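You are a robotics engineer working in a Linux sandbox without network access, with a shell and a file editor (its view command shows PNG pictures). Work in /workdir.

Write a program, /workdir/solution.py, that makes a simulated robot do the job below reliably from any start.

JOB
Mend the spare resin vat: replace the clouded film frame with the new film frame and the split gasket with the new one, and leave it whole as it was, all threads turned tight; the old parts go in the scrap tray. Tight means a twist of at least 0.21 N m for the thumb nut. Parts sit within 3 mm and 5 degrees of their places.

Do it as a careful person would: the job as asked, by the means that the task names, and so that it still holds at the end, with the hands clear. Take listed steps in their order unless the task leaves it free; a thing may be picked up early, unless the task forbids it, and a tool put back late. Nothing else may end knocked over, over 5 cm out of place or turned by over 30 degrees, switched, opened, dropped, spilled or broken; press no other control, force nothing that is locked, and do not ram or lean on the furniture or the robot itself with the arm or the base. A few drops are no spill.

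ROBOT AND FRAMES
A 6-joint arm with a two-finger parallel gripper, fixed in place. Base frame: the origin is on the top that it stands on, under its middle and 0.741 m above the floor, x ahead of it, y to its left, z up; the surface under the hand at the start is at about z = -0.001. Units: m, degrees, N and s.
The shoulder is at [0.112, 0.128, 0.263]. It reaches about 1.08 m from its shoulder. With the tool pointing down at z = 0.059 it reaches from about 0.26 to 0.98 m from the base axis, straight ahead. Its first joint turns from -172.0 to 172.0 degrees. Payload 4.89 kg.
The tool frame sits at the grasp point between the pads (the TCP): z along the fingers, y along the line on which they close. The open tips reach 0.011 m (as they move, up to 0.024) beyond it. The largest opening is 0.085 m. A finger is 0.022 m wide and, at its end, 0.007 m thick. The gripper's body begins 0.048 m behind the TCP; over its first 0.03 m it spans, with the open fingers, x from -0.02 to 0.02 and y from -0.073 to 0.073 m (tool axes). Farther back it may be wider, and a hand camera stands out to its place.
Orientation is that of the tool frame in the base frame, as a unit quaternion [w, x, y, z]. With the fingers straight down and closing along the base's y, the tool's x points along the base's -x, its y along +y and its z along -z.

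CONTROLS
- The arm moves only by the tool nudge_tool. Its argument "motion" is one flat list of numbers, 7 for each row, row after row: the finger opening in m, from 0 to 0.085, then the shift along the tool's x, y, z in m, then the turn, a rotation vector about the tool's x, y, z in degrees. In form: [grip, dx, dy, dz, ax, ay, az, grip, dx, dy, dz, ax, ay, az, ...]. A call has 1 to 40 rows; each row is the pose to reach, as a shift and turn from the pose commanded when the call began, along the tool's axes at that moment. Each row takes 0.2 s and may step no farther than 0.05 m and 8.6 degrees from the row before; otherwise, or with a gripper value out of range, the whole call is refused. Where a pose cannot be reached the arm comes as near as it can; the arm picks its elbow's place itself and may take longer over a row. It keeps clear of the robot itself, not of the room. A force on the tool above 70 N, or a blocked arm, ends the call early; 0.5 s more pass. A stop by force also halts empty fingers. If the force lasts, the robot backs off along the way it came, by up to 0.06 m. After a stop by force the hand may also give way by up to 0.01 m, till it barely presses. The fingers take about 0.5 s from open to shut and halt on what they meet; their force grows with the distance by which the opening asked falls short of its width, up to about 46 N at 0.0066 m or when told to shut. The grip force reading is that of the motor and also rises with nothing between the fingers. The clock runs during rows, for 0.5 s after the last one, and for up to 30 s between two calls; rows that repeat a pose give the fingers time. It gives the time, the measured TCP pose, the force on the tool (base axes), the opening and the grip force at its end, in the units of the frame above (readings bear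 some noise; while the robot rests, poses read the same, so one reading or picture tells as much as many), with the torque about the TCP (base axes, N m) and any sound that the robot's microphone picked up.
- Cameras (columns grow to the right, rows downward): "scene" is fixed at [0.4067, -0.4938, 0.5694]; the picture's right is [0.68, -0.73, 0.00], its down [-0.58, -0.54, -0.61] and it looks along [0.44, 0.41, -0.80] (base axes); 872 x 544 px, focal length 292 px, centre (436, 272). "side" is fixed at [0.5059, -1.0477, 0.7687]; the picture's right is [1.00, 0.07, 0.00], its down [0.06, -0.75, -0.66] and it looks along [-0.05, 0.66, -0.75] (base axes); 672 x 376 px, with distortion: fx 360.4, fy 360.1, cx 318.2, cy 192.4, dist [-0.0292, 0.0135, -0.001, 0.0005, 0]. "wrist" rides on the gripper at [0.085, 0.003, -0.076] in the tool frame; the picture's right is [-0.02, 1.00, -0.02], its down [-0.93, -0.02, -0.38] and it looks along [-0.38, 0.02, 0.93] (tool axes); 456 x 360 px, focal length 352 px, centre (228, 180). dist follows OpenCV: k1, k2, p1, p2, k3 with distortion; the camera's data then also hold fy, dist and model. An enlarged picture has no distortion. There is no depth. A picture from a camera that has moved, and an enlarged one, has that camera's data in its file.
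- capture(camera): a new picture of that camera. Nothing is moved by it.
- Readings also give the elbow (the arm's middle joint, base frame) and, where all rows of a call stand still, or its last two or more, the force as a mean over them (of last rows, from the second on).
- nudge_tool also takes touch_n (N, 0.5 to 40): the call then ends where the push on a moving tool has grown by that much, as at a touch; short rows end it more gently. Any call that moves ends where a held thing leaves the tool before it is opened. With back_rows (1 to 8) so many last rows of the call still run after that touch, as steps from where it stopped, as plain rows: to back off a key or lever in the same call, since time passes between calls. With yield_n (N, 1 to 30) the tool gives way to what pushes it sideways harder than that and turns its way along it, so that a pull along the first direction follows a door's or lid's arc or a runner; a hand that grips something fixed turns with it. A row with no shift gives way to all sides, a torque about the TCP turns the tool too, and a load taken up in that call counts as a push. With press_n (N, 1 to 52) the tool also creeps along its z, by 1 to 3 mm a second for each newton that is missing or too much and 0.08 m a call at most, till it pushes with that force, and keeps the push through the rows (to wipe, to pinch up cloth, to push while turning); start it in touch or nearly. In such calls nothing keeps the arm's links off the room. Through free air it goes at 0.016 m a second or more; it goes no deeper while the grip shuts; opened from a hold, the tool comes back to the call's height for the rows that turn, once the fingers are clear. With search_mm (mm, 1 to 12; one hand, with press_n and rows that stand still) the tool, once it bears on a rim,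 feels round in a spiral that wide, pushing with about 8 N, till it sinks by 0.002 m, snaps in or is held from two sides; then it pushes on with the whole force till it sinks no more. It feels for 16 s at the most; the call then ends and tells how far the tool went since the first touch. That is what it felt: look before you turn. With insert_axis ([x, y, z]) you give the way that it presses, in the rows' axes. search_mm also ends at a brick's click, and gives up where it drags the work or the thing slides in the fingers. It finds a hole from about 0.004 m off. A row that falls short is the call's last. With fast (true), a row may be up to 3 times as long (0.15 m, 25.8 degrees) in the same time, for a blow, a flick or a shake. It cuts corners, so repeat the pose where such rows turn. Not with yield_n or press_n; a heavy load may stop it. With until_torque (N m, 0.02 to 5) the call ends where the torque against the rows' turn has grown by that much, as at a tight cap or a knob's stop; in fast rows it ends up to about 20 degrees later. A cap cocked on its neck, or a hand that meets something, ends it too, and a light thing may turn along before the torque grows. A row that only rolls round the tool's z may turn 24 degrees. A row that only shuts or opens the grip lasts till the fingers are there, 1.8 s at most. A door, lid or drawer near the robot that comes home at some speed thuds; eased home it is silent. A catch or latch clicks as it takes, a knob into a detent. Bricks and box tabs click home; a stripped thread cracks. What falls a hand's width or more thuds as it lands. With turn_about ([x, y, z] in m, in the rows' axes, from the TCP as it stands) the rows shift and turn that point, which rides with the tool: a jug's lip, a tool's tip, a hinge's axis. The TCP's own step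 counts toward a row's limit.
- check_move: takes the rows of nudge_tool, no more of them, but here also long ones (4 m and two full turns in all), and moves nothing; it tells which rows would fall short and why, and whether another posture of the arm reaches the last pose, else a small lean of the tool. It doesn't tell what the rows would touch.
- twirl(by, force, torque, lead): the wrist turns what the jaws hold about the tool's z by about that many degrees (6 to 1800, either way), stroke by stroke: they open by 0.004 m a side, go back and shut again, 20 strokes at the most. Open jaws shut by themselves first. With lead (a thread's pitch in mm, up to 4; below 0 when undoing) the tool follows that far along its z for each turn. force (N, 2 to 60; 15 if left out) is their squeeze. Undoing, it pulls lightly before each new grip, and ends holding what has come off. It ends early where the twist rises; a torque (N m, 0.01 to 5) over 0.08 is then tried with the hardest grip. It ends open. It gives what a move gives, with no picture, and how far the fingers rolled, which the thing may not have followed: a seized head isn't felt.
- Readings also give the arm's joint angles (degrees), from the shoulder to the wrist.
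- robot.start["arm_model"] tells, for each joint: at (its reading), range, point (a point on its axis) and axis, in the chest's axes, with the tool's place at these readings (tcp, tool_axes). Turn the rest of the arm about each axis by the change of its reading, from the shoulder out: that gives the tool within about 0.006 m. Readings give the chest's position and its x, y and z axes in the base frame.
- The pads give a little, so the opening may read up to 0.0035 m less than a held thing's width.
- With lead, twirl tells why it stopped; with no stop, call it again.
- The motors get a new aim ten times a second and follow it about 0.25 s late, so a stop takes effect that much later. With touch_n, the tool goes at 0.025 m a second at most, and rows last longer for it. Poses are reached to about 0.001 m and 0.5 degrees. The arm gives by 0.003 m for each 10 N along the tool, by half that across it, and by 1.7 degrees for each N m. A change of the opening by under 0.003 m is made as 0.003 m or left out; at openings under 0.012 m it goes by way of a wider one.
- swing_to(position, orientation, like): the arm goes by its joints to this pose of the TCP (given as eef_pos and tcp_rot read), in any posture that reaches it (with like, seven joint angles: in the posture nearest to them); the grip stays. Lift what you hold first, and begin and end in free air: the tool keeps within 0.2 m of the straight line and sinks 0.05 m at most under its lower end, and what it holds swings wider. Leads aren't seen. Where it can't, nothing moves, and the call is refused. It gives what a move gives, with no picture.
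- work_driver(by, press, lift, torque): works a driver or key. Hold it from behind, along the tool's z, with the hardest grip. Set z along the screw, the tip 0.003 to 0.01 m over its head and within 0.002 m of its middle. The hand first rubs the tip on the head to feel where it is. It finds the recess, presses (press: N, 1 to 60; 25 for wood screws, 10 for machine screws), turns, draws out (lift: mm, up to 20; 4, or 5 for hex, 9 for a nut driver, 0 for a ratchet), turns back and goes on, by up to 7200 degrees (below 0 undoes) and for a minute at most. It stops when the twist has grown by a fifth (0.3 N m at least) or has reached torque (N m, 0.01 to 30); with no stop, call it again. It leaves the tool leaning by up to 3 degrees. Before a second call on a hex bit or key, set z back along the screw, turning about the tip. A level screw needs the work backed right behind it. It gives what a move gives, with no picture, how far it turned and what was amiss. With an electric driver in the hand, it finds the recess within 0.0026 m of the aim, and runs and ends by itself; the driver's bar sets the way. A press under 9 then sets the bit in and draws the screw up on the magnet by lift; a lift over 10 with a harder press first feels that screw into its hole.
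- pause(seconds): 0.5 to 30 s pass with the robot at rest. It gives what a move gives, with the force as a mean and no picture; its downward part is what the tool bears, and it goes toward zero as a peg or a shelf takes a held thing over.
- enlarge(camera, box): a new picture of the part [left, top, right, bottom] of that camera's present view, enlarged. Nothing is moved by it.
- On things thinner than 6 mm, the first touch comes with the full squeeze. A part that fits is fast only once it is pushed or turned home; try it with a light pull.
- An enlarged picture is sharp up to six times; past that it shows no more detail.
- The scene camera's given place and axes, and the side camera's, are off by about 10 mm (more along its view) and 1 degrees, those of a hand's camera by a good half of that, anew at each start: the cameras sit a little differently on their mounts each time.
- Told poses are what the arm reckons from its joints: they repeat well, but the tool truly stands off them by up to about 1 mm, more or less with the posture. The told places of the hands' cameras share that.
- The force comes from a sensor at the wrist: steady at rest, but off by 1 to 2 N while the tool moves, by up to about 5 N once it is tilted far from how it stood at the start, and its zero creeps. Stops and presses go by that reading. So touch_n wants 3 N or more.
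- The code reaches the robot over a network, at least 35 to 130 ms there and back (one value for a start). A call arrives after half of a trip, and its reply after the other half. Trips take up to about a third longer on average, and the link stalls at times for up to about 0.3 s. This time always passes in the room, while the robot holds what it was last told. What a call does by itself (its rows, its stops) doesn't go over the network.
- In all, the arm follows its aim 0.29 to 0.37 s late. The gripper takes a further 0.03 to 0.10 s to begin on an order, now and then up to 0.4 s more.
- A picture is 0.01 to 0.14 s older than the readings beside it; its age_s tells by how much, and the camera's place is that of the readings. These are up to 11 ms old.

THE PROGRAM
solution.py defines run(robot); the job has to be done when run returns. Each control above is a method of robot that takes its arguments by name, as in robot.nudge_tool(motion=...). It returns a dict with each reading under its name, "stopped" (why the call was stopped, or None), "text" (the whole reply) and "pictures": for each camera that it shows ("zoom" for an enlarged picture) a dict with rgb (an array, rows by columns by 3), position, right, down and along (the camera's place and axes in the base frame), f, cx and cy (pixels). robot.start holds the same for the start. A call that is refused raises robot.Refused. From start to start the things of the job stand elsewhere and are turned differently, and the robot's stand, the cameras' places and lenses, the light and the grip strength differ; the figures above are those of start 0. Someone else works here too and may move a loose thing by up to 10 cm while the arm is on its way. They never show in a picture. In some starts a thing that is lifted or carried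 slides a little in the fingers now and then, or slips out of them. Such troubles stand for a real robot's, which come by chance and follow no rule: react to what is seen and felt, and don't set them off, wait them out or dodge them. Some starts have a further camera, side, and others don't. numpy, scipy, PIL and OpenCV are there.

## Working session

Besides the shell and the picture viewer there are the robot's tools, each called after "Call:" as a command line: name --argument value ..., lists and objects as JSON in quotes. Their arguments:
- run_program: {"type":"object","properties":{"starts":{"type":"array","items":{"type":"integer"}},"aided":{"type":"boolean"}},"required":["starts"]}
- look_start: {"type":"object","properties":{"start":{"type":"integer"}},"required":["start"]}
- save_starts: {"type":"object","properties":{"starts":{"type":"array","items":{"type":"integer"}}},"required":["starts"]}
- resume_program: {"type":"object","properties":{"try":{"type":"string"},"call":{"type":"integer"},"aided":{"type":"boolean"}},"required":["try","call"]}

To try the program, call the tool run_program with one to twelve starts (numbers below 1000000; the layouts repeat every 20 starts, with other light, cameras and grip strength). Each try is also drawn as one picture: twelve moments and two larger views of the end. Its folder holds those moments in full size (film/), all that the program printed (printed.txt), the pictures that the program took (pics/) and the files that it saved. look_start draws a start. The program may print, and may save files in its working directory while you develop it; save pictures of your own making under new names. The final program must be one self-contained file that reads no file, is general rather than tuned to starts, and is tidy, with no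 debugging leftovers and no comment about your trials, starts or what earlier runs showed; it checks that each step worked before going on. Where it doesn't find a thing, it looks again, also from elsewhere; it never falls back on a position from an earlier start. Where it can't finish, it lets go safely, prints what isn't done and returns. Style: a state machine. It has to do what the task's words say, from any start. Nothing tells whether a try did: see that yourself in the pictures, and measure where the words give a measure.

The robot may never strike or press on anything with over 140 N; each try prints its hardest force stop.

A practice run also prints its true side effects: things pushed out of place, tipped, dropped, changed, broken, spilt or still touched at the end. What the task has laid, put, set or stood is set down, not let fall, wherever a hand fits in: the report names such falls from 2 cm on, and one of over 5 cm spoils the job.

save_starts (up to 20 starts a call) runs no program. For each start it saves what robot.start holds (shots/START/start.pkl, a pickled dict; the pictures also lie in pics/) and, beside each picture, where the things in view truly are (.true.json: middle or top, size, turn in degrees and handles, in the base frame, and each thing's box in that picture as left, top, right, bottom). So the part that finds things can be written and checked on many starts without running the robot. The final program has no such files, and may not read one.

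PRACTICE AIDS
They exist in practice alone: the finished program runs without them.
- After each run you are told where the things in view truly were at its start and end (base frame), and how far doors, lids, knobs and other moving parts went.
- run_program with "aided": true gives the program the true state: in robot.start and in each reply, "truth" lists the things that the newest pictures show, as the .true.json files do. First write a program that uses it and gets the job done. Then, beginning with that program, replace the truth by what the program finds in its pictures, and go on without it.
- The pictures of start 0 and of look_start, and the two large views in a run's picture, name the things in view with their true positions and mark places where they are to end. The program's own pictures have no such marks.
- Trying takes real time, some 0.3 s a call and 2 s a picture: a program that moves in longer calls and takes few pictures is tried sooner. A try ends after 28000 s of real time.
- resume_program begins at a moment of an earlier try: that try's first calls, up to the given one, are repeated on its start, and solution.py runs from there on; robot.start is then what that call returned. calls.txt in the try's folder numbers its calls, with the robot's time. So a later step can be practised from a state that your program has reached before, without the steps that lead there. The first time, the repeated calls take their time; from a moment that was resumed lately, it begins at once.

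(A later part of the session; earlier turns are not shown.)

```bash
cd /workdir && ls && cat build.py && wc -l src/*
```

```text
build.py
dev.py
devsrc
ed.py
lf
lg
lib0.py
mc.py
mont.py
pics
py
rel
runs
shots
solution.py
src
src_028
src_029
src_033
src_034
src_041
src_047
src_049
start0
tmp
tq.py
"""build.py final | build.py [stop=N] [resume=runs/X/state_N.pkl] [extra=file]"""
import sys,glob,base64,zlib
a=dict(x.split('=') for x in sys.argv[1:] if '=' in x)
s=''.join(open(f).read() for f in sorted(glob.glob('/workdir/src/*.py')))
if 'final' not in sys.argv:
    R=[(int(r.split('_')[-1][:-4]),base64.b64encode(zlib.compress(open(r,'rb').read()))) for r in a.get('resume','').split(',') if r]
    s+=f"\n\nSTOP={a.get('stop',0)}; STEPS={a.get('steps',0)}; CALL0=0; CHEAT={a.get('cheat',0)}\nRESUME={R!r}\n"
    s+=open(a['extra']).read() if 'extra' in a else "def EXTRA(job): job.run()\n"
    s+=open('/workdir/devsrc/wrap.py').read()
open('/workdir/solution.py','w').write(s); compile(s,'solution.py','exec'); print(len(s.split('\n')),'lines')
   90 src/a_geometry.py
  227 src/b_arm.py
  309 src/c_vision.py
  370 src/d_bench.py
  521 src/e_job.py
 1517 total
```

```bash
cd /workdir && cat src/e_job.py
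```

```text
# ---------------------------------------------------------------------------- hand

THREAD_PITCH = 0.001
TIGHT = 0.35
OVERSHOOT = 0.012
PEEL_TIME = 15


class Hand:
    """Takes, carries, sets down and turns the parts."""

    def __init__(self, arm, bench):
        self.arm, self.bench = arm, bench
        self.held = self.grip = None
        self.tare = 0.0

    def grips(self, part, holds=None):
        """The ways to hold a part, as (cost, pose of the tool in the part's frame)."""
        x, y, z = part.hold
        yaws, leans = ((0, 90, 180, 270), [0]) if part.shape.round else ((0, 180), (0, 12, -12, 24, 32))
        options = []
        for hold, yaw, lean in itertools.product(holds or {(x, y, z), (-x, -y, z)}, yaws, leans):
            tip = self.bench.scale * np.array(hold) + UP * 0.011 * np.sin(np.radians(abs(lean)))
            options.append((abs(lean) / 10, level(tip, yaw) @ HAND_DOWN @ pose(turn=(0, lean, 0)) @ pose(-UP * FINGERTIP)))
        return options

    def load(self, part, grip):
        return apply(inverse(grip), self.bench.scale * part.shape.points[::2])

    def aloft(self, part, place):
        """A part's pose, level and so high that it passes over the vat even if it sags in the fingers."""
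        height = self.bench.table + self.bench.scale * (0.075 + 0.2 * (part.shape.half[0] + part.hold[0]))
        return level((*place[:2, 3], max(height, place[2, 3] + 0.01)), yaw_of(place))

    def way_down(self, part, goal):
        """The poses by which a part nears a place: from above, or sideways under the robot's stand."""
        hover, outline = self.aloft(part, goal), self.bench.scale * part.shape.points
        asides = (pose(0.01 * step * outward(goal)) for step in itertools.count())
        aside = next(shift for shift in asides if STAND.query(apply(shift @ hover, outline))[0].min() > 0.022)
        if not aside[:3, 3].any():
            return [hover]
        over_rim = (STAND.mins[2] + self.bench.table + TRAY.height) / 2
        under_stand = STAND.mins[2] - 0.01 - self.bench.scale * part.shape.height
        low = raised(goal, (over_rim if part in self.bench.worn else under_stand) - goal[2, 3])
        return [aside @ hover, aside @ low, low]

    def plan(self, part, goals, grips=None, near=None):
        """The grip and the goal, out of (cost, pose) options, that suit the arm best.

        With near, the fingers should end close to that place.
        """
        def strain(way, grip):
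            rooms = [bench.room([other], apply(way[-1] @ grip, [fingers])).min() for other in others]
            crowding = sum(set(np.clip(0.025 - np.array(rooms), 0, 0.025)))
            return 200 * crowding + max(arm.strain(place @ grip, self.load(part, grip)) for place in way)

        def feasible(way, grip):
            return arm.route(way[0] @ grip, further=[place @ grip for place in (*way[1:], raised(way[-1], -OVERSHOOT))])
        arm, bench = self.arm, self.bench
        others = [other for other in bench.parts if other is not part]
        fingers = lattice([0], np.array([1, -1]) * (part.thickness / 2 + 0.008), [FINGERTIP])
        above, way_up = self.aloft(part, part.place), self.way_down(part, part.place) + [part.place]
        grips = [(0, self.grip)] if self.held else cheapest(
            (cost + max(strain(way_up, grip), arm.strain(above @ grip)), grip) for cost, grip in grips or self.grips(part))
        ways = [(cost, self.way_down(part, goal) + [goal]) for cost, goal in goals]
        options = [(cost + extra + strain(way, grip) + (0 if near is None else 40 * apart(way[-1] @ grip, near)),
                    grip, way) for cost, grip in grips for extra, way in ways]
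        for _, grip, way in cheapest(options)[:30]:
            if (self.held or feasible([above] + way_up, grip)) and feasible(way, grip):
                return grip, way[-1]
        raise Setback(f"there is no way to move the {part.name}")

    def take(self, part, grip, slack=0.003):
        """Close the fingers on a part."""
        arm, tool = self.arm, part.place @ grip
        arm.opening = self.bench.scale * part.thickness + 0.01
        arm.travel(self.aloft(part, part.place) @ grip)
        arm.go(part.place @ pose(UP * min(0.03, arm.aim[2, 3] - tool[2, 3])) @ grip)
        self.tare = arm.force()[2]
        if arm.feel(tool, 6) and arm.pose[2, 3] > tool[2, 3] + slack:
            raise Setback(f"the fingers met something on their way to the {part.name}")
        if abs(arm.grip(0) - self.bench.scale * part.thickness) > 0.003:
            raise Setback(f"the fingers did not get the {part.name}")

    def lift(self, part, grip):
        """Draw a gripped part up. A cocked one is first set level; a worn plate beneath gets time to peel off."""
        arm, bench = self.arm, self.bench
        place, force = arm.aim @ inverse(grip), 10 if part is bench.body else 7
        if tilt_of(place) > 3:
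            high_end = apply(place, bench.scale * part.shape.points * (1, 1, 0))[:, 2].max()
            place = level((*place[:2, 3], high_end), yaw_of(place))
            arm.follow(line(arm.aim, place @ grip, 0.005, 2))
        above, *way_out = self.way_down(part, place)[::-1]
        arm.go(raised(arm.aim, 0.0015))
        if part in bench.stack and bench.stack[bench.stack.index(part) - 1] in bench.worn:
            arm.feel(raised(arm.aim, 0.008), force)
            arm.force(PEEL_TIME)
        if arm.feel(above @ grip, force):
            arm.feel(place @ grip, 10)
            self.held = None
            raise Setback(f"the {part.name} is held fast")
        self.held, self.grip = part, grip
        for group in (bench.stack, bench.spares):
            if part in group:
                group.remove(part)
        self.slide(way_out)

    def slide(self, way):
        for place in way:
            if self.arm.feel(place @ self.grip, 5):
                raise Setback(f"something is in the way of the {self.held.name}")

    def carry(self, goal):
        hover, *way = self.way_down(self.held, goal)
        self.arm.travel(hover @ self.grip, self.load(self.held, self.grip))
        self.slide(way)
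        if not self.holding():
            raise Setback(f"the {self.held.name} slipped out")

    def holding(self):
        return self.held is not None and self.arm.width > 0.5 * self.held.thickness

    def lower(self, goal, force=4):
        """Lower the held part till it bears on something. Returns how far above the goal that is."""
        tool = goal @ self.grip
        if not self.arm.feel(raised(tool, -OVERSHOOT), force + 3 * (self.held is self.bench.body), OVERSHOOT + 0.0015):
            raise Setback(f"there is nothing under the {self.held.name}")
        return self.arm.pose[2, 3] - tool[2, 3]

    def set_down(self, goal):
        """Lay the held part down. One that has sagged in the fingers takes a firmer push to lie flat."""
        self.carry(goal)
        if all(self.lower(goal, force) > (0.024 if self.held in self.bench.worn else 0.014) for force in (4, 9)):
            raise Setback(f"something is in the way of the {self.held.name}")
        self.held.place = goal
        self.let_go()

    def feel_round(self):
        """Let the held part, which bears on a rim, search for its way in."""
        down = [float(value) for value in -self.arm.aim[2, :3]]
        self.arm.follow([self.arm.aim] * 3, press_n=4, search_mm=5, insert_axis=down)

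    def insert(self, goal, slack):
        """Lower the held part into its seat, feeling for the way in if it stops short."""
        self.carry(goal)
        for attempt in range(3):
            if attempt:
                self.feel_round()
            if self.lower(goal) < slack:
                self.held.place = goal
                return
        raise Setback(f"the {self.held.name} does not go into its seat")

    def let_go(self):
        """Open the fingers a little and draw them up."""
        arm, self.held = self.arm, None
        arm.grip(min(WIDE_OPEN, max(arm.opening, arm.width + 0.011)))
        height = self.bench.table + 0.085 * self.bench.scale + FINGERTIP
        arm.go(raised(arm.aim, max(0, height - arm.aim[2, 3])), 0.025)

    def ease(self, part):
        """Wiggle a plate that lies under one of the vat's feet towards the foot's nearest way out."""
        bench, arm = self.bench, self.arm
        bars = part.shape.solids[0]
        feet = apply(inverse(part.place) @ bench.carrier.place, bench.scale * FEET)[:, :2] / bench.scale
        foot = max(feet, key=bars.depth)
        tabs = [(side * part.hold[0], side * TAB_Y, 0.005) for side in (1, -1)]
        tabs = [tab for tab in tabs
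                if bench.room_from([bench.carrier], apply(part.place, bench.scale * np.array(tab))) > 0.01]
        if bars.depth(foot) < -0.005 or not tabs:
            return
        way_out = min(SIDES, key=lambda side: bars.depth(foot - 0.004 * side))
        grip, _ = self.plan(part, [(0, part.place)], self.grips(part, tabs))
        self.take(part, grip)
        part.place = raised(arm.aim @ inverse(grip), 0.002)
        for _ in range(10):
            part.place = part.place @ pose((*(0.002 * way_out), 0))
            arm.follow([part.place @ grip @ yawed(turn) for turn in 2 * (0, 4, 8, 4, 0, -4, -8, -4) + (0,)])

    def drag(self, goal):
        """Tip the vat up on one foot by its body, and slide it to the goal."""
        bench, arm, part = self.bench, self.arm, self.bench.body
        start, seat = bench.flat(bench.carrier.place), pose(bench.scale * np.array(part.seat))
        feet = bench.scale * FEET
        if bench.spares:
            tracks = np.array([apply(at, feet) for at in [start] + line(start, goal, 0.01)])
            feet = feet[np.argsort(-bench.room_from(bench.spares, tracks).min(axis=0))]
        foot = feet[0]
        depth = 0.008 if foot[0] * foot[1] < 0 else part.hold[2]
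        hold = (-0.045 * np.sign(foot[0]), -part.hold[1] * np.sign(foot[1]), depth)
        axis = unit(np.cross(hold - foot, UP))
        tip = pose(foot, axis * (16 if bench.trapped() else 3)) @ pose(-foot)
        grips = [(cost + max(arm.strain(at @ tip @ seat @ grip) for at in (start, goal)), grip)
                 for cost, grip in self.grips(part, [hold])]
        grip, _ = self.plan(part, [(0, goal @ seat)], grips)
        self.take(part, grip, 0.007)
        for at in (start, goal):
            arm.follow(line(arm.aim, at @ tip @ seat @ grip, 0.007, 2))
        for tool in line(arm.aim, goal @ seat @ grip, 0.004, 2):
            if arm.reading["contact_force"][2] < 3:
                arm.follow([tool])
        bench.set_vat(goal)
        self.let_go()

    def swing(self):
        """The ends of the widest roll of the wrist that keeps the hand off the obstacles."""
        rolls = np.linspace(-ROLL_LIMIT, ROLL_LIMIT, 29)
        gaps = np.array([self.arm.gap(self.arm.aim @ yawed(roll - self.arm.roll)) for roll in rolls])
        runs, _ = ndimage.label(gaps >= min(0.012, np.median(gaps) - 0.001))
        return rolls[runs == 1 + np.argmax(np.bincount(runs)[1:])][[0, -1]]

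    def regrip(self, nut, roll):
        """Open, roll the wrist and take the nut again."""
        arm, width = self.arm, self.bench.scale * nut.thickness
        arm.grip(width + 0.011)
        arm.roll_to(roll)
        arm.opening = 0
        arm.go(pose((nut.place[:3, 3] - arm.aim[:3, 3]) * (1, 1, 0)) @ arm.aim)
        if abs(arm.width - width) > 0.003:
            raise Setback("the fingers lost the thumb nut")

    def on_thread(self):
        """Tell by a light pull whether the gripped nut is on its thread; a loose one ends clear of its stud."""
        arm, start = self.arm, self.arm.aim
        for rise in (0.0025, 0.004, 0.006, 0.009):
            arm.go(raised(start, rise))
            if self.tare - arm.force()[2] > 3:
                arm.go(start)
                return True
        return False

    def unscrew(self, nut):
        low, high = self.swing()
        for _ in range(int(12 * 360 / (high - low))):
            if not self.on_thread():
                return
            self.regrip(nut, high)
            self.arm.roll_to(low, THREAD_PITCH)
        raise Setback("the thumb nut does not come off")

    def start_thread(self, nut, goal):
        """Set the held nut on its stud and turn it under a light push till it takes the thread."""
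        self.carry(goal)
        arm, (low, high) = self.arm, self.swing()
        for slack in (0.003, 0.003, 0):
            arm.roll_to(max(low, min(arm.roll, high - 120)))
            if self.lower(goal) > slack:
                self.feel_round()
            arm.roll_to(min(high, arm.roll + 120), step=12, press_n=3)
            if self.on_thread():
                nut.place, self.held = arm.pose @ inverse(self.grip), None
                self.bench.stack.append(nut)
                return
        raise Setback("the thumb nut does not take the thread")

    def screw_down(self, nut):
        low, high = self.swing()
        for _ in range(int(12 * 360 / (high - low))):
            self.regrip(nut, low)
            if self.arm.roll_to(high, THREAD_PITCH, until_torque=0.15) and self.tighten(nut, low, high):
                return
        raise Setback("the thumb nut does not get tight")

    def tighten(self, nut, low, high):
        """Turn a seated nut in small steps. Returns whether the twist got as high as wanted."""
        self.regrip(nut, low)
        firm = 0
        for roll in np.arange(low + 8, high, 8):
            self.arm.roll_to(roll, THREAD_PITCH, 5)
            firm += self.arm.twist > TIGHT
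            if firm == 3:
                return True
        return False


# ---------------------------------------------------------------------------- job

class Job:
    """The state machine. A state that meets a setback tidies up, and is entered again."""

    ATTEMPTS = 5

    def __init__(self, robot):
        self.robot = robot
        self.arm = Arm(robot)
        self.bench = bench = Bench(robot, self.arm)
        self.hand = Hand(self.arm, bench)
        self.home, self.under_vat, self.vain_drags = None, [], 0
        self.states = [
            ("look the bench over", self.survey),
            ("take the cover off", self.take_off, bench.cover),
            ("stand the vat free", self.free_vat),
            ("take the first nut off", self.take_off, bench.nuts[0]),
            ("take the second nut off", self.take_off, bench.nuts[1]),
            ("take the body off", self.take_off, bench.body),
            ("scrap the split gasket", self.scrap, bench.old_gasket),
            ("scrap the clouded frame", self.scrap, bench.old_frame),
            ("fit the new frame", self.put_on, bench.new_frame),
            ("fit the new gasket", self.put_on, bench.new_gasket),
            ("fit the body", self.put_on, bench.body),
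            ("tighten the first nut", self.screw_on, bench.nuts[0]),
            ("tighten the second nut", self.screw_on, bench.nuts[1]),
            ("put the vat back", self.return_vat),
            ("fit the cover", self.put_on, bench.cover),
            ("check the work", self.inspect)]
        self.state = self.failures = 0

    def run(self):
        while self.state < len(self.states):
            _, action, *arguments = self.states[self.state]
            try:
                if self.failures:
                    self.recover()
                action(*arguments)
                self.state, self.failures = self.state + 1, 0
            except (Setback, self.robot.Refused) as trouble:
                self.failures += 1
                if self.failures == self.ATTEMPTS or isinstance(trouble, DeadEnd):
                    self.give_up(trouble)
                    return
        print("The vat is mended.")

    def recover(self):
        """Get the hand empty and clear; a part that is still held is laid elsewhere on the table."""
        hand, part = self.hand, self.hand.held
        if part:
            part.place = self.bench.flat(self.arm.pose @ inverse(hand.grip))
        if hand.holding():
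            places = [option for option in self.parking(part) if apart(option[1], part.place) > 0.03]
            hand.lift(part, hand.grip)
            hand.set_down(hand.plan(part, places)[1])
        else:
            hand.let_go()
            if part:
                self.bench.find(part)

    def give_up(self, trouble):
        with suppress(Setback, self.robot.Refused):
            self.recover()
        with suppress(Setback, self.robot.Refused):
            if self.hand.holding():
                self.hand.lower(self.bench.flat(self.arm.aim @ inverse(self.hand.grip)))
                self.hand.let_go()
        print(f"Stopped: {trouble}. Not done: {', '.join(s[0] for s in self.states[self.state:])}.")

    # -- where things can go

    def workable(self, carrier):
        """Whether the arm can turn both nuts of a vat that stands there."""
        return all(min(self.arm.strain(self.hand.aloft(nut, self.bench.seat(nut, carrier)) @ grip)
                       for _, grip in self.hand.grips(nut)) < 1 for nut in self.bench.nuts)

    def work_place(self):
        """Where the vat has to go to be worked on, or None if it can stay."""
        bench = self.bench
        if not bench.trapped() and self.workable(bench.carrier.place):
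            return None
        loose = [part for part in bench.parts if part not in bench.stack]
        places = bench.free_places(bench.carrier, loose, 0.018, (0, 3, 7, 15, 30, 45, 60))
        return next((place for _, place in places if self.workable(place)), None)

    def neighbours(self, part):
        """What a parked part has to keep off: the other parts, the vat's way and a place for its body."""
        bench = self.bench
        others = [other for other in bench.parts if other is not part]
        for place in (self.work_place(), self.home if part is bench.cover else None):
            if place is not None:
                others += [replace(bench.carrier, place=at) for at in line(bench.flat(bench.carrier.place), place)]
        if part is not bench.body and bench.body in bench.stack and bench.spares:
            others += [replace(bench.body, place=place) for _, place in self.parking(bench.body)[:1]]
        return others

    def parked(self, part):
        outline = apply(part.place, self.bench.scale * part.shape.points[None])
        return self.bench.room(self.neighbours(part), outline).min() > 0.002

    def parking(self, part):
        """Where a part that comes off the vat can go, as (cost, pose)."""
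        bench, others = self.bench, self.neighbours(part)
        if part in bench.worn:
            slots = [bench.tray @ yawed(side) @ level((0, 0.0615 * bench.scale, 0.003), turn)
                     for side in (0, 90, 180, 270) for turn in (0, 180)]
            return [(400 * max(0, 0.11 - min(apart(slot, other.place) for other in others))
                     + 300 * max(0, 0.02 - bench.tray_margin(part, slot))
                     + 200 * max(0, 0.1 - STAND.query(opposite[:3, 3])[0]), slot)
                    for slot, opposite in zip(slots, slots[4:] + slots[:4])]
        if part.shape.round:
            return [(cost, place @ yawed(turn)) for cost, place in bench.free_places(part, others, 0.03, [0])
                    for turn in range(0, 360, 45)]
        return bench.free_places(part, others, 0.032, (0, 20, 40, 65, 90))

    # -- the states

    def survey(self):
        self.arm.opening = WIDE_OPEN
        self.arm.go(within_reach(raised(self.arm.aim, max(0, 0.42 - self.arm.aim[2, 3]))))
        self.bench.survey()
        self.under_vat = self.bench.trapped()

    def take_off(self, part):
        bench, hand = self.bench, self.hand
        if self.parked(part):
            return
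        for _, place in self.parking(part)[:1]:
            bench.check_room(place)
        if part in bench.stack:
            bench.find_vat()
        if part not in bench.stack or part in bench.nuts:
            bench.find(part)
        if part in bench.nuts:
            grip, _ = hand.plan(part, [(0, part.place)])
            hand.take(part, grip)
            hand.unscrew(part)
            part.place = self.arm.aim @ inverse(grip)
            hand.lift(part, grip)
            _, goal = hand.plan(part, self.parking(part))
        else:
            grip, goal = hand.plan(part, self.parking(part))
            hand.take(part, grip)
            hand.lift(part, grip)
        hand.set_down(goal)

    def free_vat(self):
        bench, hand = self.bench, self.hand
        if not self.under_vat and self.workable(bench.carrier.place):
            return
        bench.find_vat(self.under_vat)
        if self.home is None:
            self.home = bench.flat(bench.carrier.place)
        if self.vain_drags or bench.vat_cocked():
            for part in bench.trapped():
                with suppress(Setback):
                    hand.ease(part)
                hand.let_go()
            bench.find_vat(self.under_vat)
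        goal = self.work_place()
        if goal is not None:
            hand.drag(goal)
            bench.find_vat(self.under_vat)
        for part in bench.trapped():
            self.vain_drags += 1
            raise (Setback if self.vain_drags < 2 else DeadEnd)(f"the {part.name} is stuck under the vat")
        if not self.workable(bench.carrier.place):
            raise Setback("the vat is out of reach")

    def scrap(self, part):
        bench, hand = self.bench, self.hand
        if bench.in_tray(part):
            return
        if part in bench.stack:
            bench.find_vat()
        else:
            bench.find(part)
        grip, goal = hand.plan(part, self.parking(part), near=bench.tray)
        hand.take(part, grip)
        hand.lift(part, grip)
        hand.set_down(goal)
        if not bench.in_tray(part):
            raise Setback(f"the {part.name} is not in the tray")

    def fetch(self, part):
        """Pick a loose part up. Returns the pose in which it is to go on the vat."""
        bench, hand = self.bench, self.hand
        if bench.overlaps_vat(part):
            self.take_off(part)
        bench.find_vat()
        bench.find(part)
        turns = range(0, 360, 90 if part.shape.round else 180)
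        grip, goal = hand.plan(part, [(20 * (turn > 0 and part in (bench.body, bench.cover)), bench.seat(part) @ yawed(turn))
                                      for turn in turns])
        hand.take(part, grip)
        hand.lift(part, grip)
        return goal

    def put_on(self, part):
        bench = self.bench
        self.hand.insert(self.fetch(part), 0.002 if part is bench.cover else 0.012)
        self.hand.let_go()
        bench.find(part)
        if bench.off_seat(part) > (0.004 if part is bench.cover else 0.008):
            raise Setback(f"the {part.name} is not in its seat")
        bench.stack.append(part)

    def screw_on(self, nut):
        bench, hand = self.bench, self.hand
        if nut in bench.stack:
            bench.find_vat()
            bench.find(nut)
            hand.take(nut, hand.plan(nut, [(0, nut.place)])[0])
        else:
            hand.start_thread(nut, raised(self.fetch(nut), 0.007 * bench.scale))
        hand.screw_down(nut)
        nut.place = bench.seat(nut)
        hand.let_go()

    def return_vat(self):
        bench = self.bench

        def at_home(place):
            return apart(place, self.home) < 0.035 and abs(wrap(yaw_of(place) - yaw_of(self.home))) < 20
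        if self.home is not None and not at_home(bench.carrier.place):
            bench.find_vat()
            self.hand.drag(self.home)
            bench.find_vat()

    def inspect(self):
        """See that the nuts are down in their seats and the old parts still in the tray; put right what isn't."""
        bench = self.bench
        for nut in bench.nuts:
            bench.find(nut)
            if bench.off_seat(nut) > 0.006:
                bench.stack = [part for part in bench.stack if part is not nut]
                self.screw_on(nut)
        for part in bench.worn:
            self.scrap(part)


def run(robot):
    Job(robot).run()
```

```bash
cd /workdir && cat src/a_geometry.py src/b_arm.py
```

```text
"""Mend the spare resin vat: swap its film frame and gasket and close it up again.

The job is a state machine (class Job). Arm does the moving, and Bench keeps track of where the
things are. Poses are 4 x 4 matrices in the base frame; lengths are in metres, angles in degrees.
"""
import itertools
from contextlib import suppress
from dataclasses import dataclass, replace

import cv2
import numpy as np
from scipy import ndimage
from scipy.spatial import cKDTree
from scipy.spatial.transform import Rotation

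UP = np.array([0.0, 0.0, 1.0])
SIDES = np.array([(1, 0), (-1, 0), (0, 1), (0, -1)])


class Setback(Exception):
    """A step did not work, and may be tried again."""


class DeadEnd(Setback):
    """A step did not work, and trying again would not help."""


# ---------------------------------------------------------------------------- geometry

def pose(place=(0, 0, 0), turn=(0, 0, 0)):
    """The pose with this origin and this rotation vector."""
    result = np.eye(4)
    result[:3, :3] = Rotation.from_rotvec(turn, degrees=True).as_matrix()
    result[:3, 3] = place
    return result


def level(place, yaw):
    return pose(place, (0, 0, yaw))


def yawed(angle):
    return pose(turn=(0, 0, angle))


def raised(frame, height):
    return pose(UP * height) @ frame


def apply(frame, points):
    return np.asarray(points) @ frame[:3, :3].T + frame[:3, 3]


def turn_of(frame):
    return Rotation.from_matrix(frame[:3, :3]).as_rotvec(degrees=True)


def yaw_of(frame):
    return np.degrees(np.arctan2(frame[1, 0], frame[0, 0]))


def tilt_of(frame):
    return np.degrees(np.arccos(np.clip(frame[2, 2], -1, 1)))


def wrap(angle, period=360):
    return (angle + period / 2) % period - period / 2


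def unit(vector):
    return vector / np.linalg.norm(vector, axis=-1, keepdims=True)


def apart(one, other):
    """The level distance between two poses."""
    return np.linalg.norm(one[:2, 3] - other[:2, 3])


def lattice(*axes):
    """All points with these x, y and z values."""
    return np.array(list(itertools.product(*axes)), float)


def cheapest(options):
    """The options, tuples that begin with a cost, in order; the impossible ones are left out."""
    return sorted((option for option in options if np.isfinite(option[0])), key=lambda o: o[0])


inverse = np.linalg.inv
HAND_DOWN = pose(turn=(180, 0, 0))


# ---------------------------------------------------------------------------- arm

SHOULDER = np.array([0.06, 0.0, 0.263])
UPPER_ARM, FOREARM, WRIST_OFFSET, WRIST_LINK, HAND_LENGTH = 0.425, 0.392, 0.134, 0.1, 0.242
ROLL_LIMIT = 168
MAX_ROWS = 40
WIDE_OPEN = 0.085
FINGERTIP = 0.0245
HAND_BALLS = np.array([  # x, y, z in the tool frame, and radius
    (0, 0.03, -0.035, 0.022), (0, -0.03, -0.035, 0.022), (0, 0.04, -0.07, 0.03),
    (0, -0.04, -0.07, 0.03), (0, 0, -0.11, 0.045), (0, 0, -0.17, 0.045),
    (0.095, 0, -0.095, 0.035), (-0.055, 0, -0.13, 0.03), (0, 0, 0.005, 0.012)])
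STAND = cKDTree(lattice(np.linspace(-0.155, 0.155, 32), np.linspace(-0.215, 0.135, 36), np.linspace(0.06, 0.1, 5)))


class Posture:
    """How the arm stands, elbow up, when the tool is at a pose."""

    def __init__(self, tool):
        self.tool = tool
        along = tool[:3, 2]
        self.wrist = tool[:3, 3] - HAND_LENGTH * along
        x, y, _ = self.wrist - SHOULDER
        swing = np.arctan2(y, x) - np.arcsin(min(1, WRIST_OFFSET / np.hypot(x, y)))
        self.left = np.array([-np.sin(swing), np.cos(swing), 0])
        back = unit(np.cross(self.left, along))
        self.knuckle = self.wrist + WRIST_LINK * back
        self.forearm_end = self.knuckle - WRIST_OFFSET * self.left
        self.stretch = np.linalg.norm(self.forearm_end - SHOULDER)
        self.ahead = np.cross(self.left, UP) @ (self.forearm_end - SHOULDER)
        self.swing = np.degrees(swing)
        self.roll = np.degrees(np.arctan2(np.cross(back, tool[:3, 0]) @ along, back @ tool[:3, 0]))

    @property
    def possible(self):
        return 0.15 < self.stretch < 0.808 and self.ahead > 0.09 and abs(self.roll) < ROLL_LIMIT + 3

    def clearance(self, obstacles):
        """The least gap between hand, wrist or forearm and a tree of obstacle points."""
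        line = unit(self.forearm_end - SHOULDER)
        out = (UPPER_ARM ** 2 - FOREARM ** 2 + self.stretch ** 2) / (2 * self.stretch)
        rise = np.sqrt(max(0, UPPER_ARM ** 2 - out ** 2))
        elbow = SHOULDER + out * line + rise * np.cross(line, self.left)
        links = np.vstack([np.linspace(elbow, self.forearm_end, 9),
                           np.linspace(self.forearm_end, self.knuckle, 4), self.wrist])
        centres = np.vstack([apply(self.tool, HAND_BALLS[:, :3]), links])
        radii = np.append(HAND_BALLS[:, 3], np.full(len(links), 0.06))
        return np.min(obstacles.query(centres)[0] - radii)


def hanging(place, roll):
    """The tool pointing down at a place, with the wrist at this roll."""
    tool = pose(place) @ HAND_DOWN
    return tool @ yawed(roll - Posture(tool).roll)


def outward(frame):
    """The level direction from the robot's axis to a pose."""
    return unit((frame[:3, 3] - SHOULDER) * (1, 1, 0))


def within_reach(tool):
    """The pose, shifted towards or away from the robot's axis till the arm gets there."""
    for _ in range(30):
        posture = Posture(tool)
        if posture.stretch < 0.8 and posture.ahead > 0.13:
            break
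        tool = pose(outward(tool) * (-0.01 if posture.stretch > 0.5 else 0.01)) @ tool
    return tool


def line(start, goal, step=0.04, turn_step=8):
    """Poses on the straight way from start to goal."""
    shift, turn = goal[:3, 3] - start[:3, 3], turn_of(inverse(start) @ goal)
    count = int(max(np.linalg.norm(shift) / step, np.linalg.norm(turn) / turn_step)) + 1
    return [pose(shift * t) @ start @ pose(turn=turn * t) for t in np.arange(1, count + 1) / count]


def arc(start, goal, step=0.04, turn_step=7.5):
    """Poses on a way round the robot's axis on which the wrist's roll stays in its range."""
    first, last = Posture(start), Posture(goal)
    change = goal @ inverse(start)
    rough = (last.swing - last.roll) - (first.swing - first.roll)
    twist = np.degrees(np.arctan2(change[1, 0] - change[0, 1], change[0, 0] + change[1, 1]))
    twist = rough + wrap(twist - rough)
    lean = turn_of(yawed(-twist) @ change)
    ends = [frame[:3, 3] - SHOULDER for frame in (start, goal)]
    a, b = [np.array([np.hypot(x, y), np.arctan2(y, x), z]) for x, y, z in ends]
    length = np.linalg.norm((b - a) * (1, max(a[0], b[0]), 1))
    count = int(max(length / step, np.hypot(twist, np.linalg.norm(lean)) / turn_step)) + 1
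    way = []
    for t in np.arange(1, count + 1) / count:
        radius, bearing, z = a + t * (b - a)
        frame = yawed(t * twist) @ pose(turn=t * lean) @ start
        frame[:3, 3] = SHOULDER + (radius * np.cos(bearing), radius * np.sin(bearing), z)
        way.append(frame)
    return way


class Arm:
    """Moves the tool through poses of the base frame and keeps the latest reading."""

    def __init__(self, robot):
        self.robot = robot
        self.reading = robot.start
        self.aim = self.pose
        self.opening = min(WIDE_OPEN, robot.start["width"])
        self.obstacles = STAND

    @property
    def pose(self):
        w, x, y, z = self.reading["tcp_rot"]
        return pose(self.reading["eef_pos"], Rotation.from_quat([x, y, z, w]).as_rotvec(degrees=True))

    @property
    def width(self):
        return self.reading["width"]

    @property
    def roll(self):
        return self.reading["joint angles"][-1]

    @property
    def twist(self):
        """The torque against a clockwise turn of the tool."""
        return -self.pose[:3, 2] @ self.reading["wrist_torque"]

    def gap(self, tool, load=None, obstacles=None):
        """The least gap between the obstacles and the arm or a load, given as points of the tool."""
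        obstacles = obstacles or self.obstacles
        gap = Posture(tool).clearance(obstacles)
        return gap if load is None else min(gap, obstacles.query(apply(tool, load))[0].min())

    def strain(self, tool, load=None):
        """How unwelcome a pose is: zero when at ease, infinite when impossible."""
        posture = Posture(tool)
        if not posture.possible or self.gap(tool, load, STAND) < 0.007:
            return np.inf
        return (100 * max(0, 0.035 - self.gap(tool, load)) + max(0, abs(posture.roll) - 150) / 20
                + 60 * max(0, posture.stretch - 0.785, 0.15 - posture.ahead, 2 * (0.175 - posture.stretch)))

    def rows(self, poses):
        rows, before = [], np.zeros(3)
        for frame in poses:
            step = inverse(self.aim) @ frame
            turn = turn_of(step)
            if np.linalg.norm(turn - before) > 180:
                turn += 360 * unit(-turn if np.linalg.norm(turn) > 60 else before)
            rows += [self.opening, *step[:3, 3], *turn]
            before = turn
        return [float(value) for value in rows]

    def route(self, goal, load=None, further=()):
        """The lowest way to a goal that is clear and within reach, as are any further poses; or None."""
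        wanted = min(0.03, self.gap(self.aim, load), self.gap(goal, load)) - 0.005
        options = []
        for height in (0, 0.2, 0.3, 0.4):
            first, last = [within_reach(raised(end, height - end[2, 3])) if end[2, 3] < height else end
                           for end in (self.aim, goal)]
            corners = [self.aim, first, *map(within_reach, arc(first, last)[:-1]), last, goal]
            way = [tool for a, b in zip(corners, corners[1:]) if a is not b for tool in line(a, b, 0.046)]
            if min(self.gap(tool, load, STAND) for tool in way) > min(0.007, wanted):
                options.append((max(0, wanted - min(self.gap(tool, load) for tool in way)), way))
        for _, way in cheapest(options):
            stride = 1 + len(way) // (MAX_ROWS - len(further))
            reply = self.robot.check_move(motion=self.rows(way[::-stride][::-1] + list(further)))
            if not reply.get("would fall short"):
                return way
        return None

    def follow(self, poses, **options):
        """Go through the poses. Returns whether a touch or twist that was asked for came first."""
        for first in range(0, len(poses), 22):
            part = poses[first:first + 22]
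            self.reading = self.robot.nudge_tool(motion=self.rows(part), **options)
            stopped = self.reading["stopped"]
            if "out of reach" in self.reading["text"]:
                self.aim = self.pose
                raise Setback("the arm fell short")
            if stopped or "press_n" in options:
                self.aim = self.pose
                if stopped and (not options or "left the tool" in stopped):
                    raise Setback(stopped)
                return True
            miss = inverse(part[-1]) @ self.pose
            trust = 0.3 if np.linalg.norm(self.reading["contact_force"]) < 2 else 0
            self.aim = part[-1] @ pose(trust * miss[:3, 3], trust * turn_of(miss))
        return False

    def go(self, goal, step=0.04, **options):
        return self.follow(line(self.aim, goal, step), **options)

    def feel(self, goal, force, near=0.0):
        """Go gently towards a goal till the way is barred. Returns whether it was.

        A touch farther than near from the goal counts only if the tool then gets no further.
        """
        stops = []
        while self.go(goal, 0.004, touch_n=force):
            stops.append(np.linalg.norm((goal - self.pose)[:3, 3]))
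            if stops[-1] < near or len(stops) > 1 and stops[-1] > stops[-2] - 0.001:
                return True
        return False

    def travel(self, goal, load=None):
        way = self.route(goal, load)
        if not way:
            raise Setback("the arm cannot get there")
        self.follow(way)

    def roll_to(self, roll, lead=0.0, step=23.5, **options):
        """Roll the wrist, advancing by the lead with each full turn."""
        turn = roll - self.roll
        turns = np.linspace(0, turn, int(abs(turn) / step) + 2)[1:]
        return self.follow([self.aim @ level(UP * lead * t / 360, t) for t in turns], **options)

    def grip(self, opening):
        self.opening = opening
        self.follow([self.aim])
        return self.width

    def force(self, seconds=0.5):
        """The mean force on the tool at rest."""
        self.reading = self.robot.pause(seconds=seconds)
        return np.array(self.reading.get("mean force", self.reading["contact_force"]))
```

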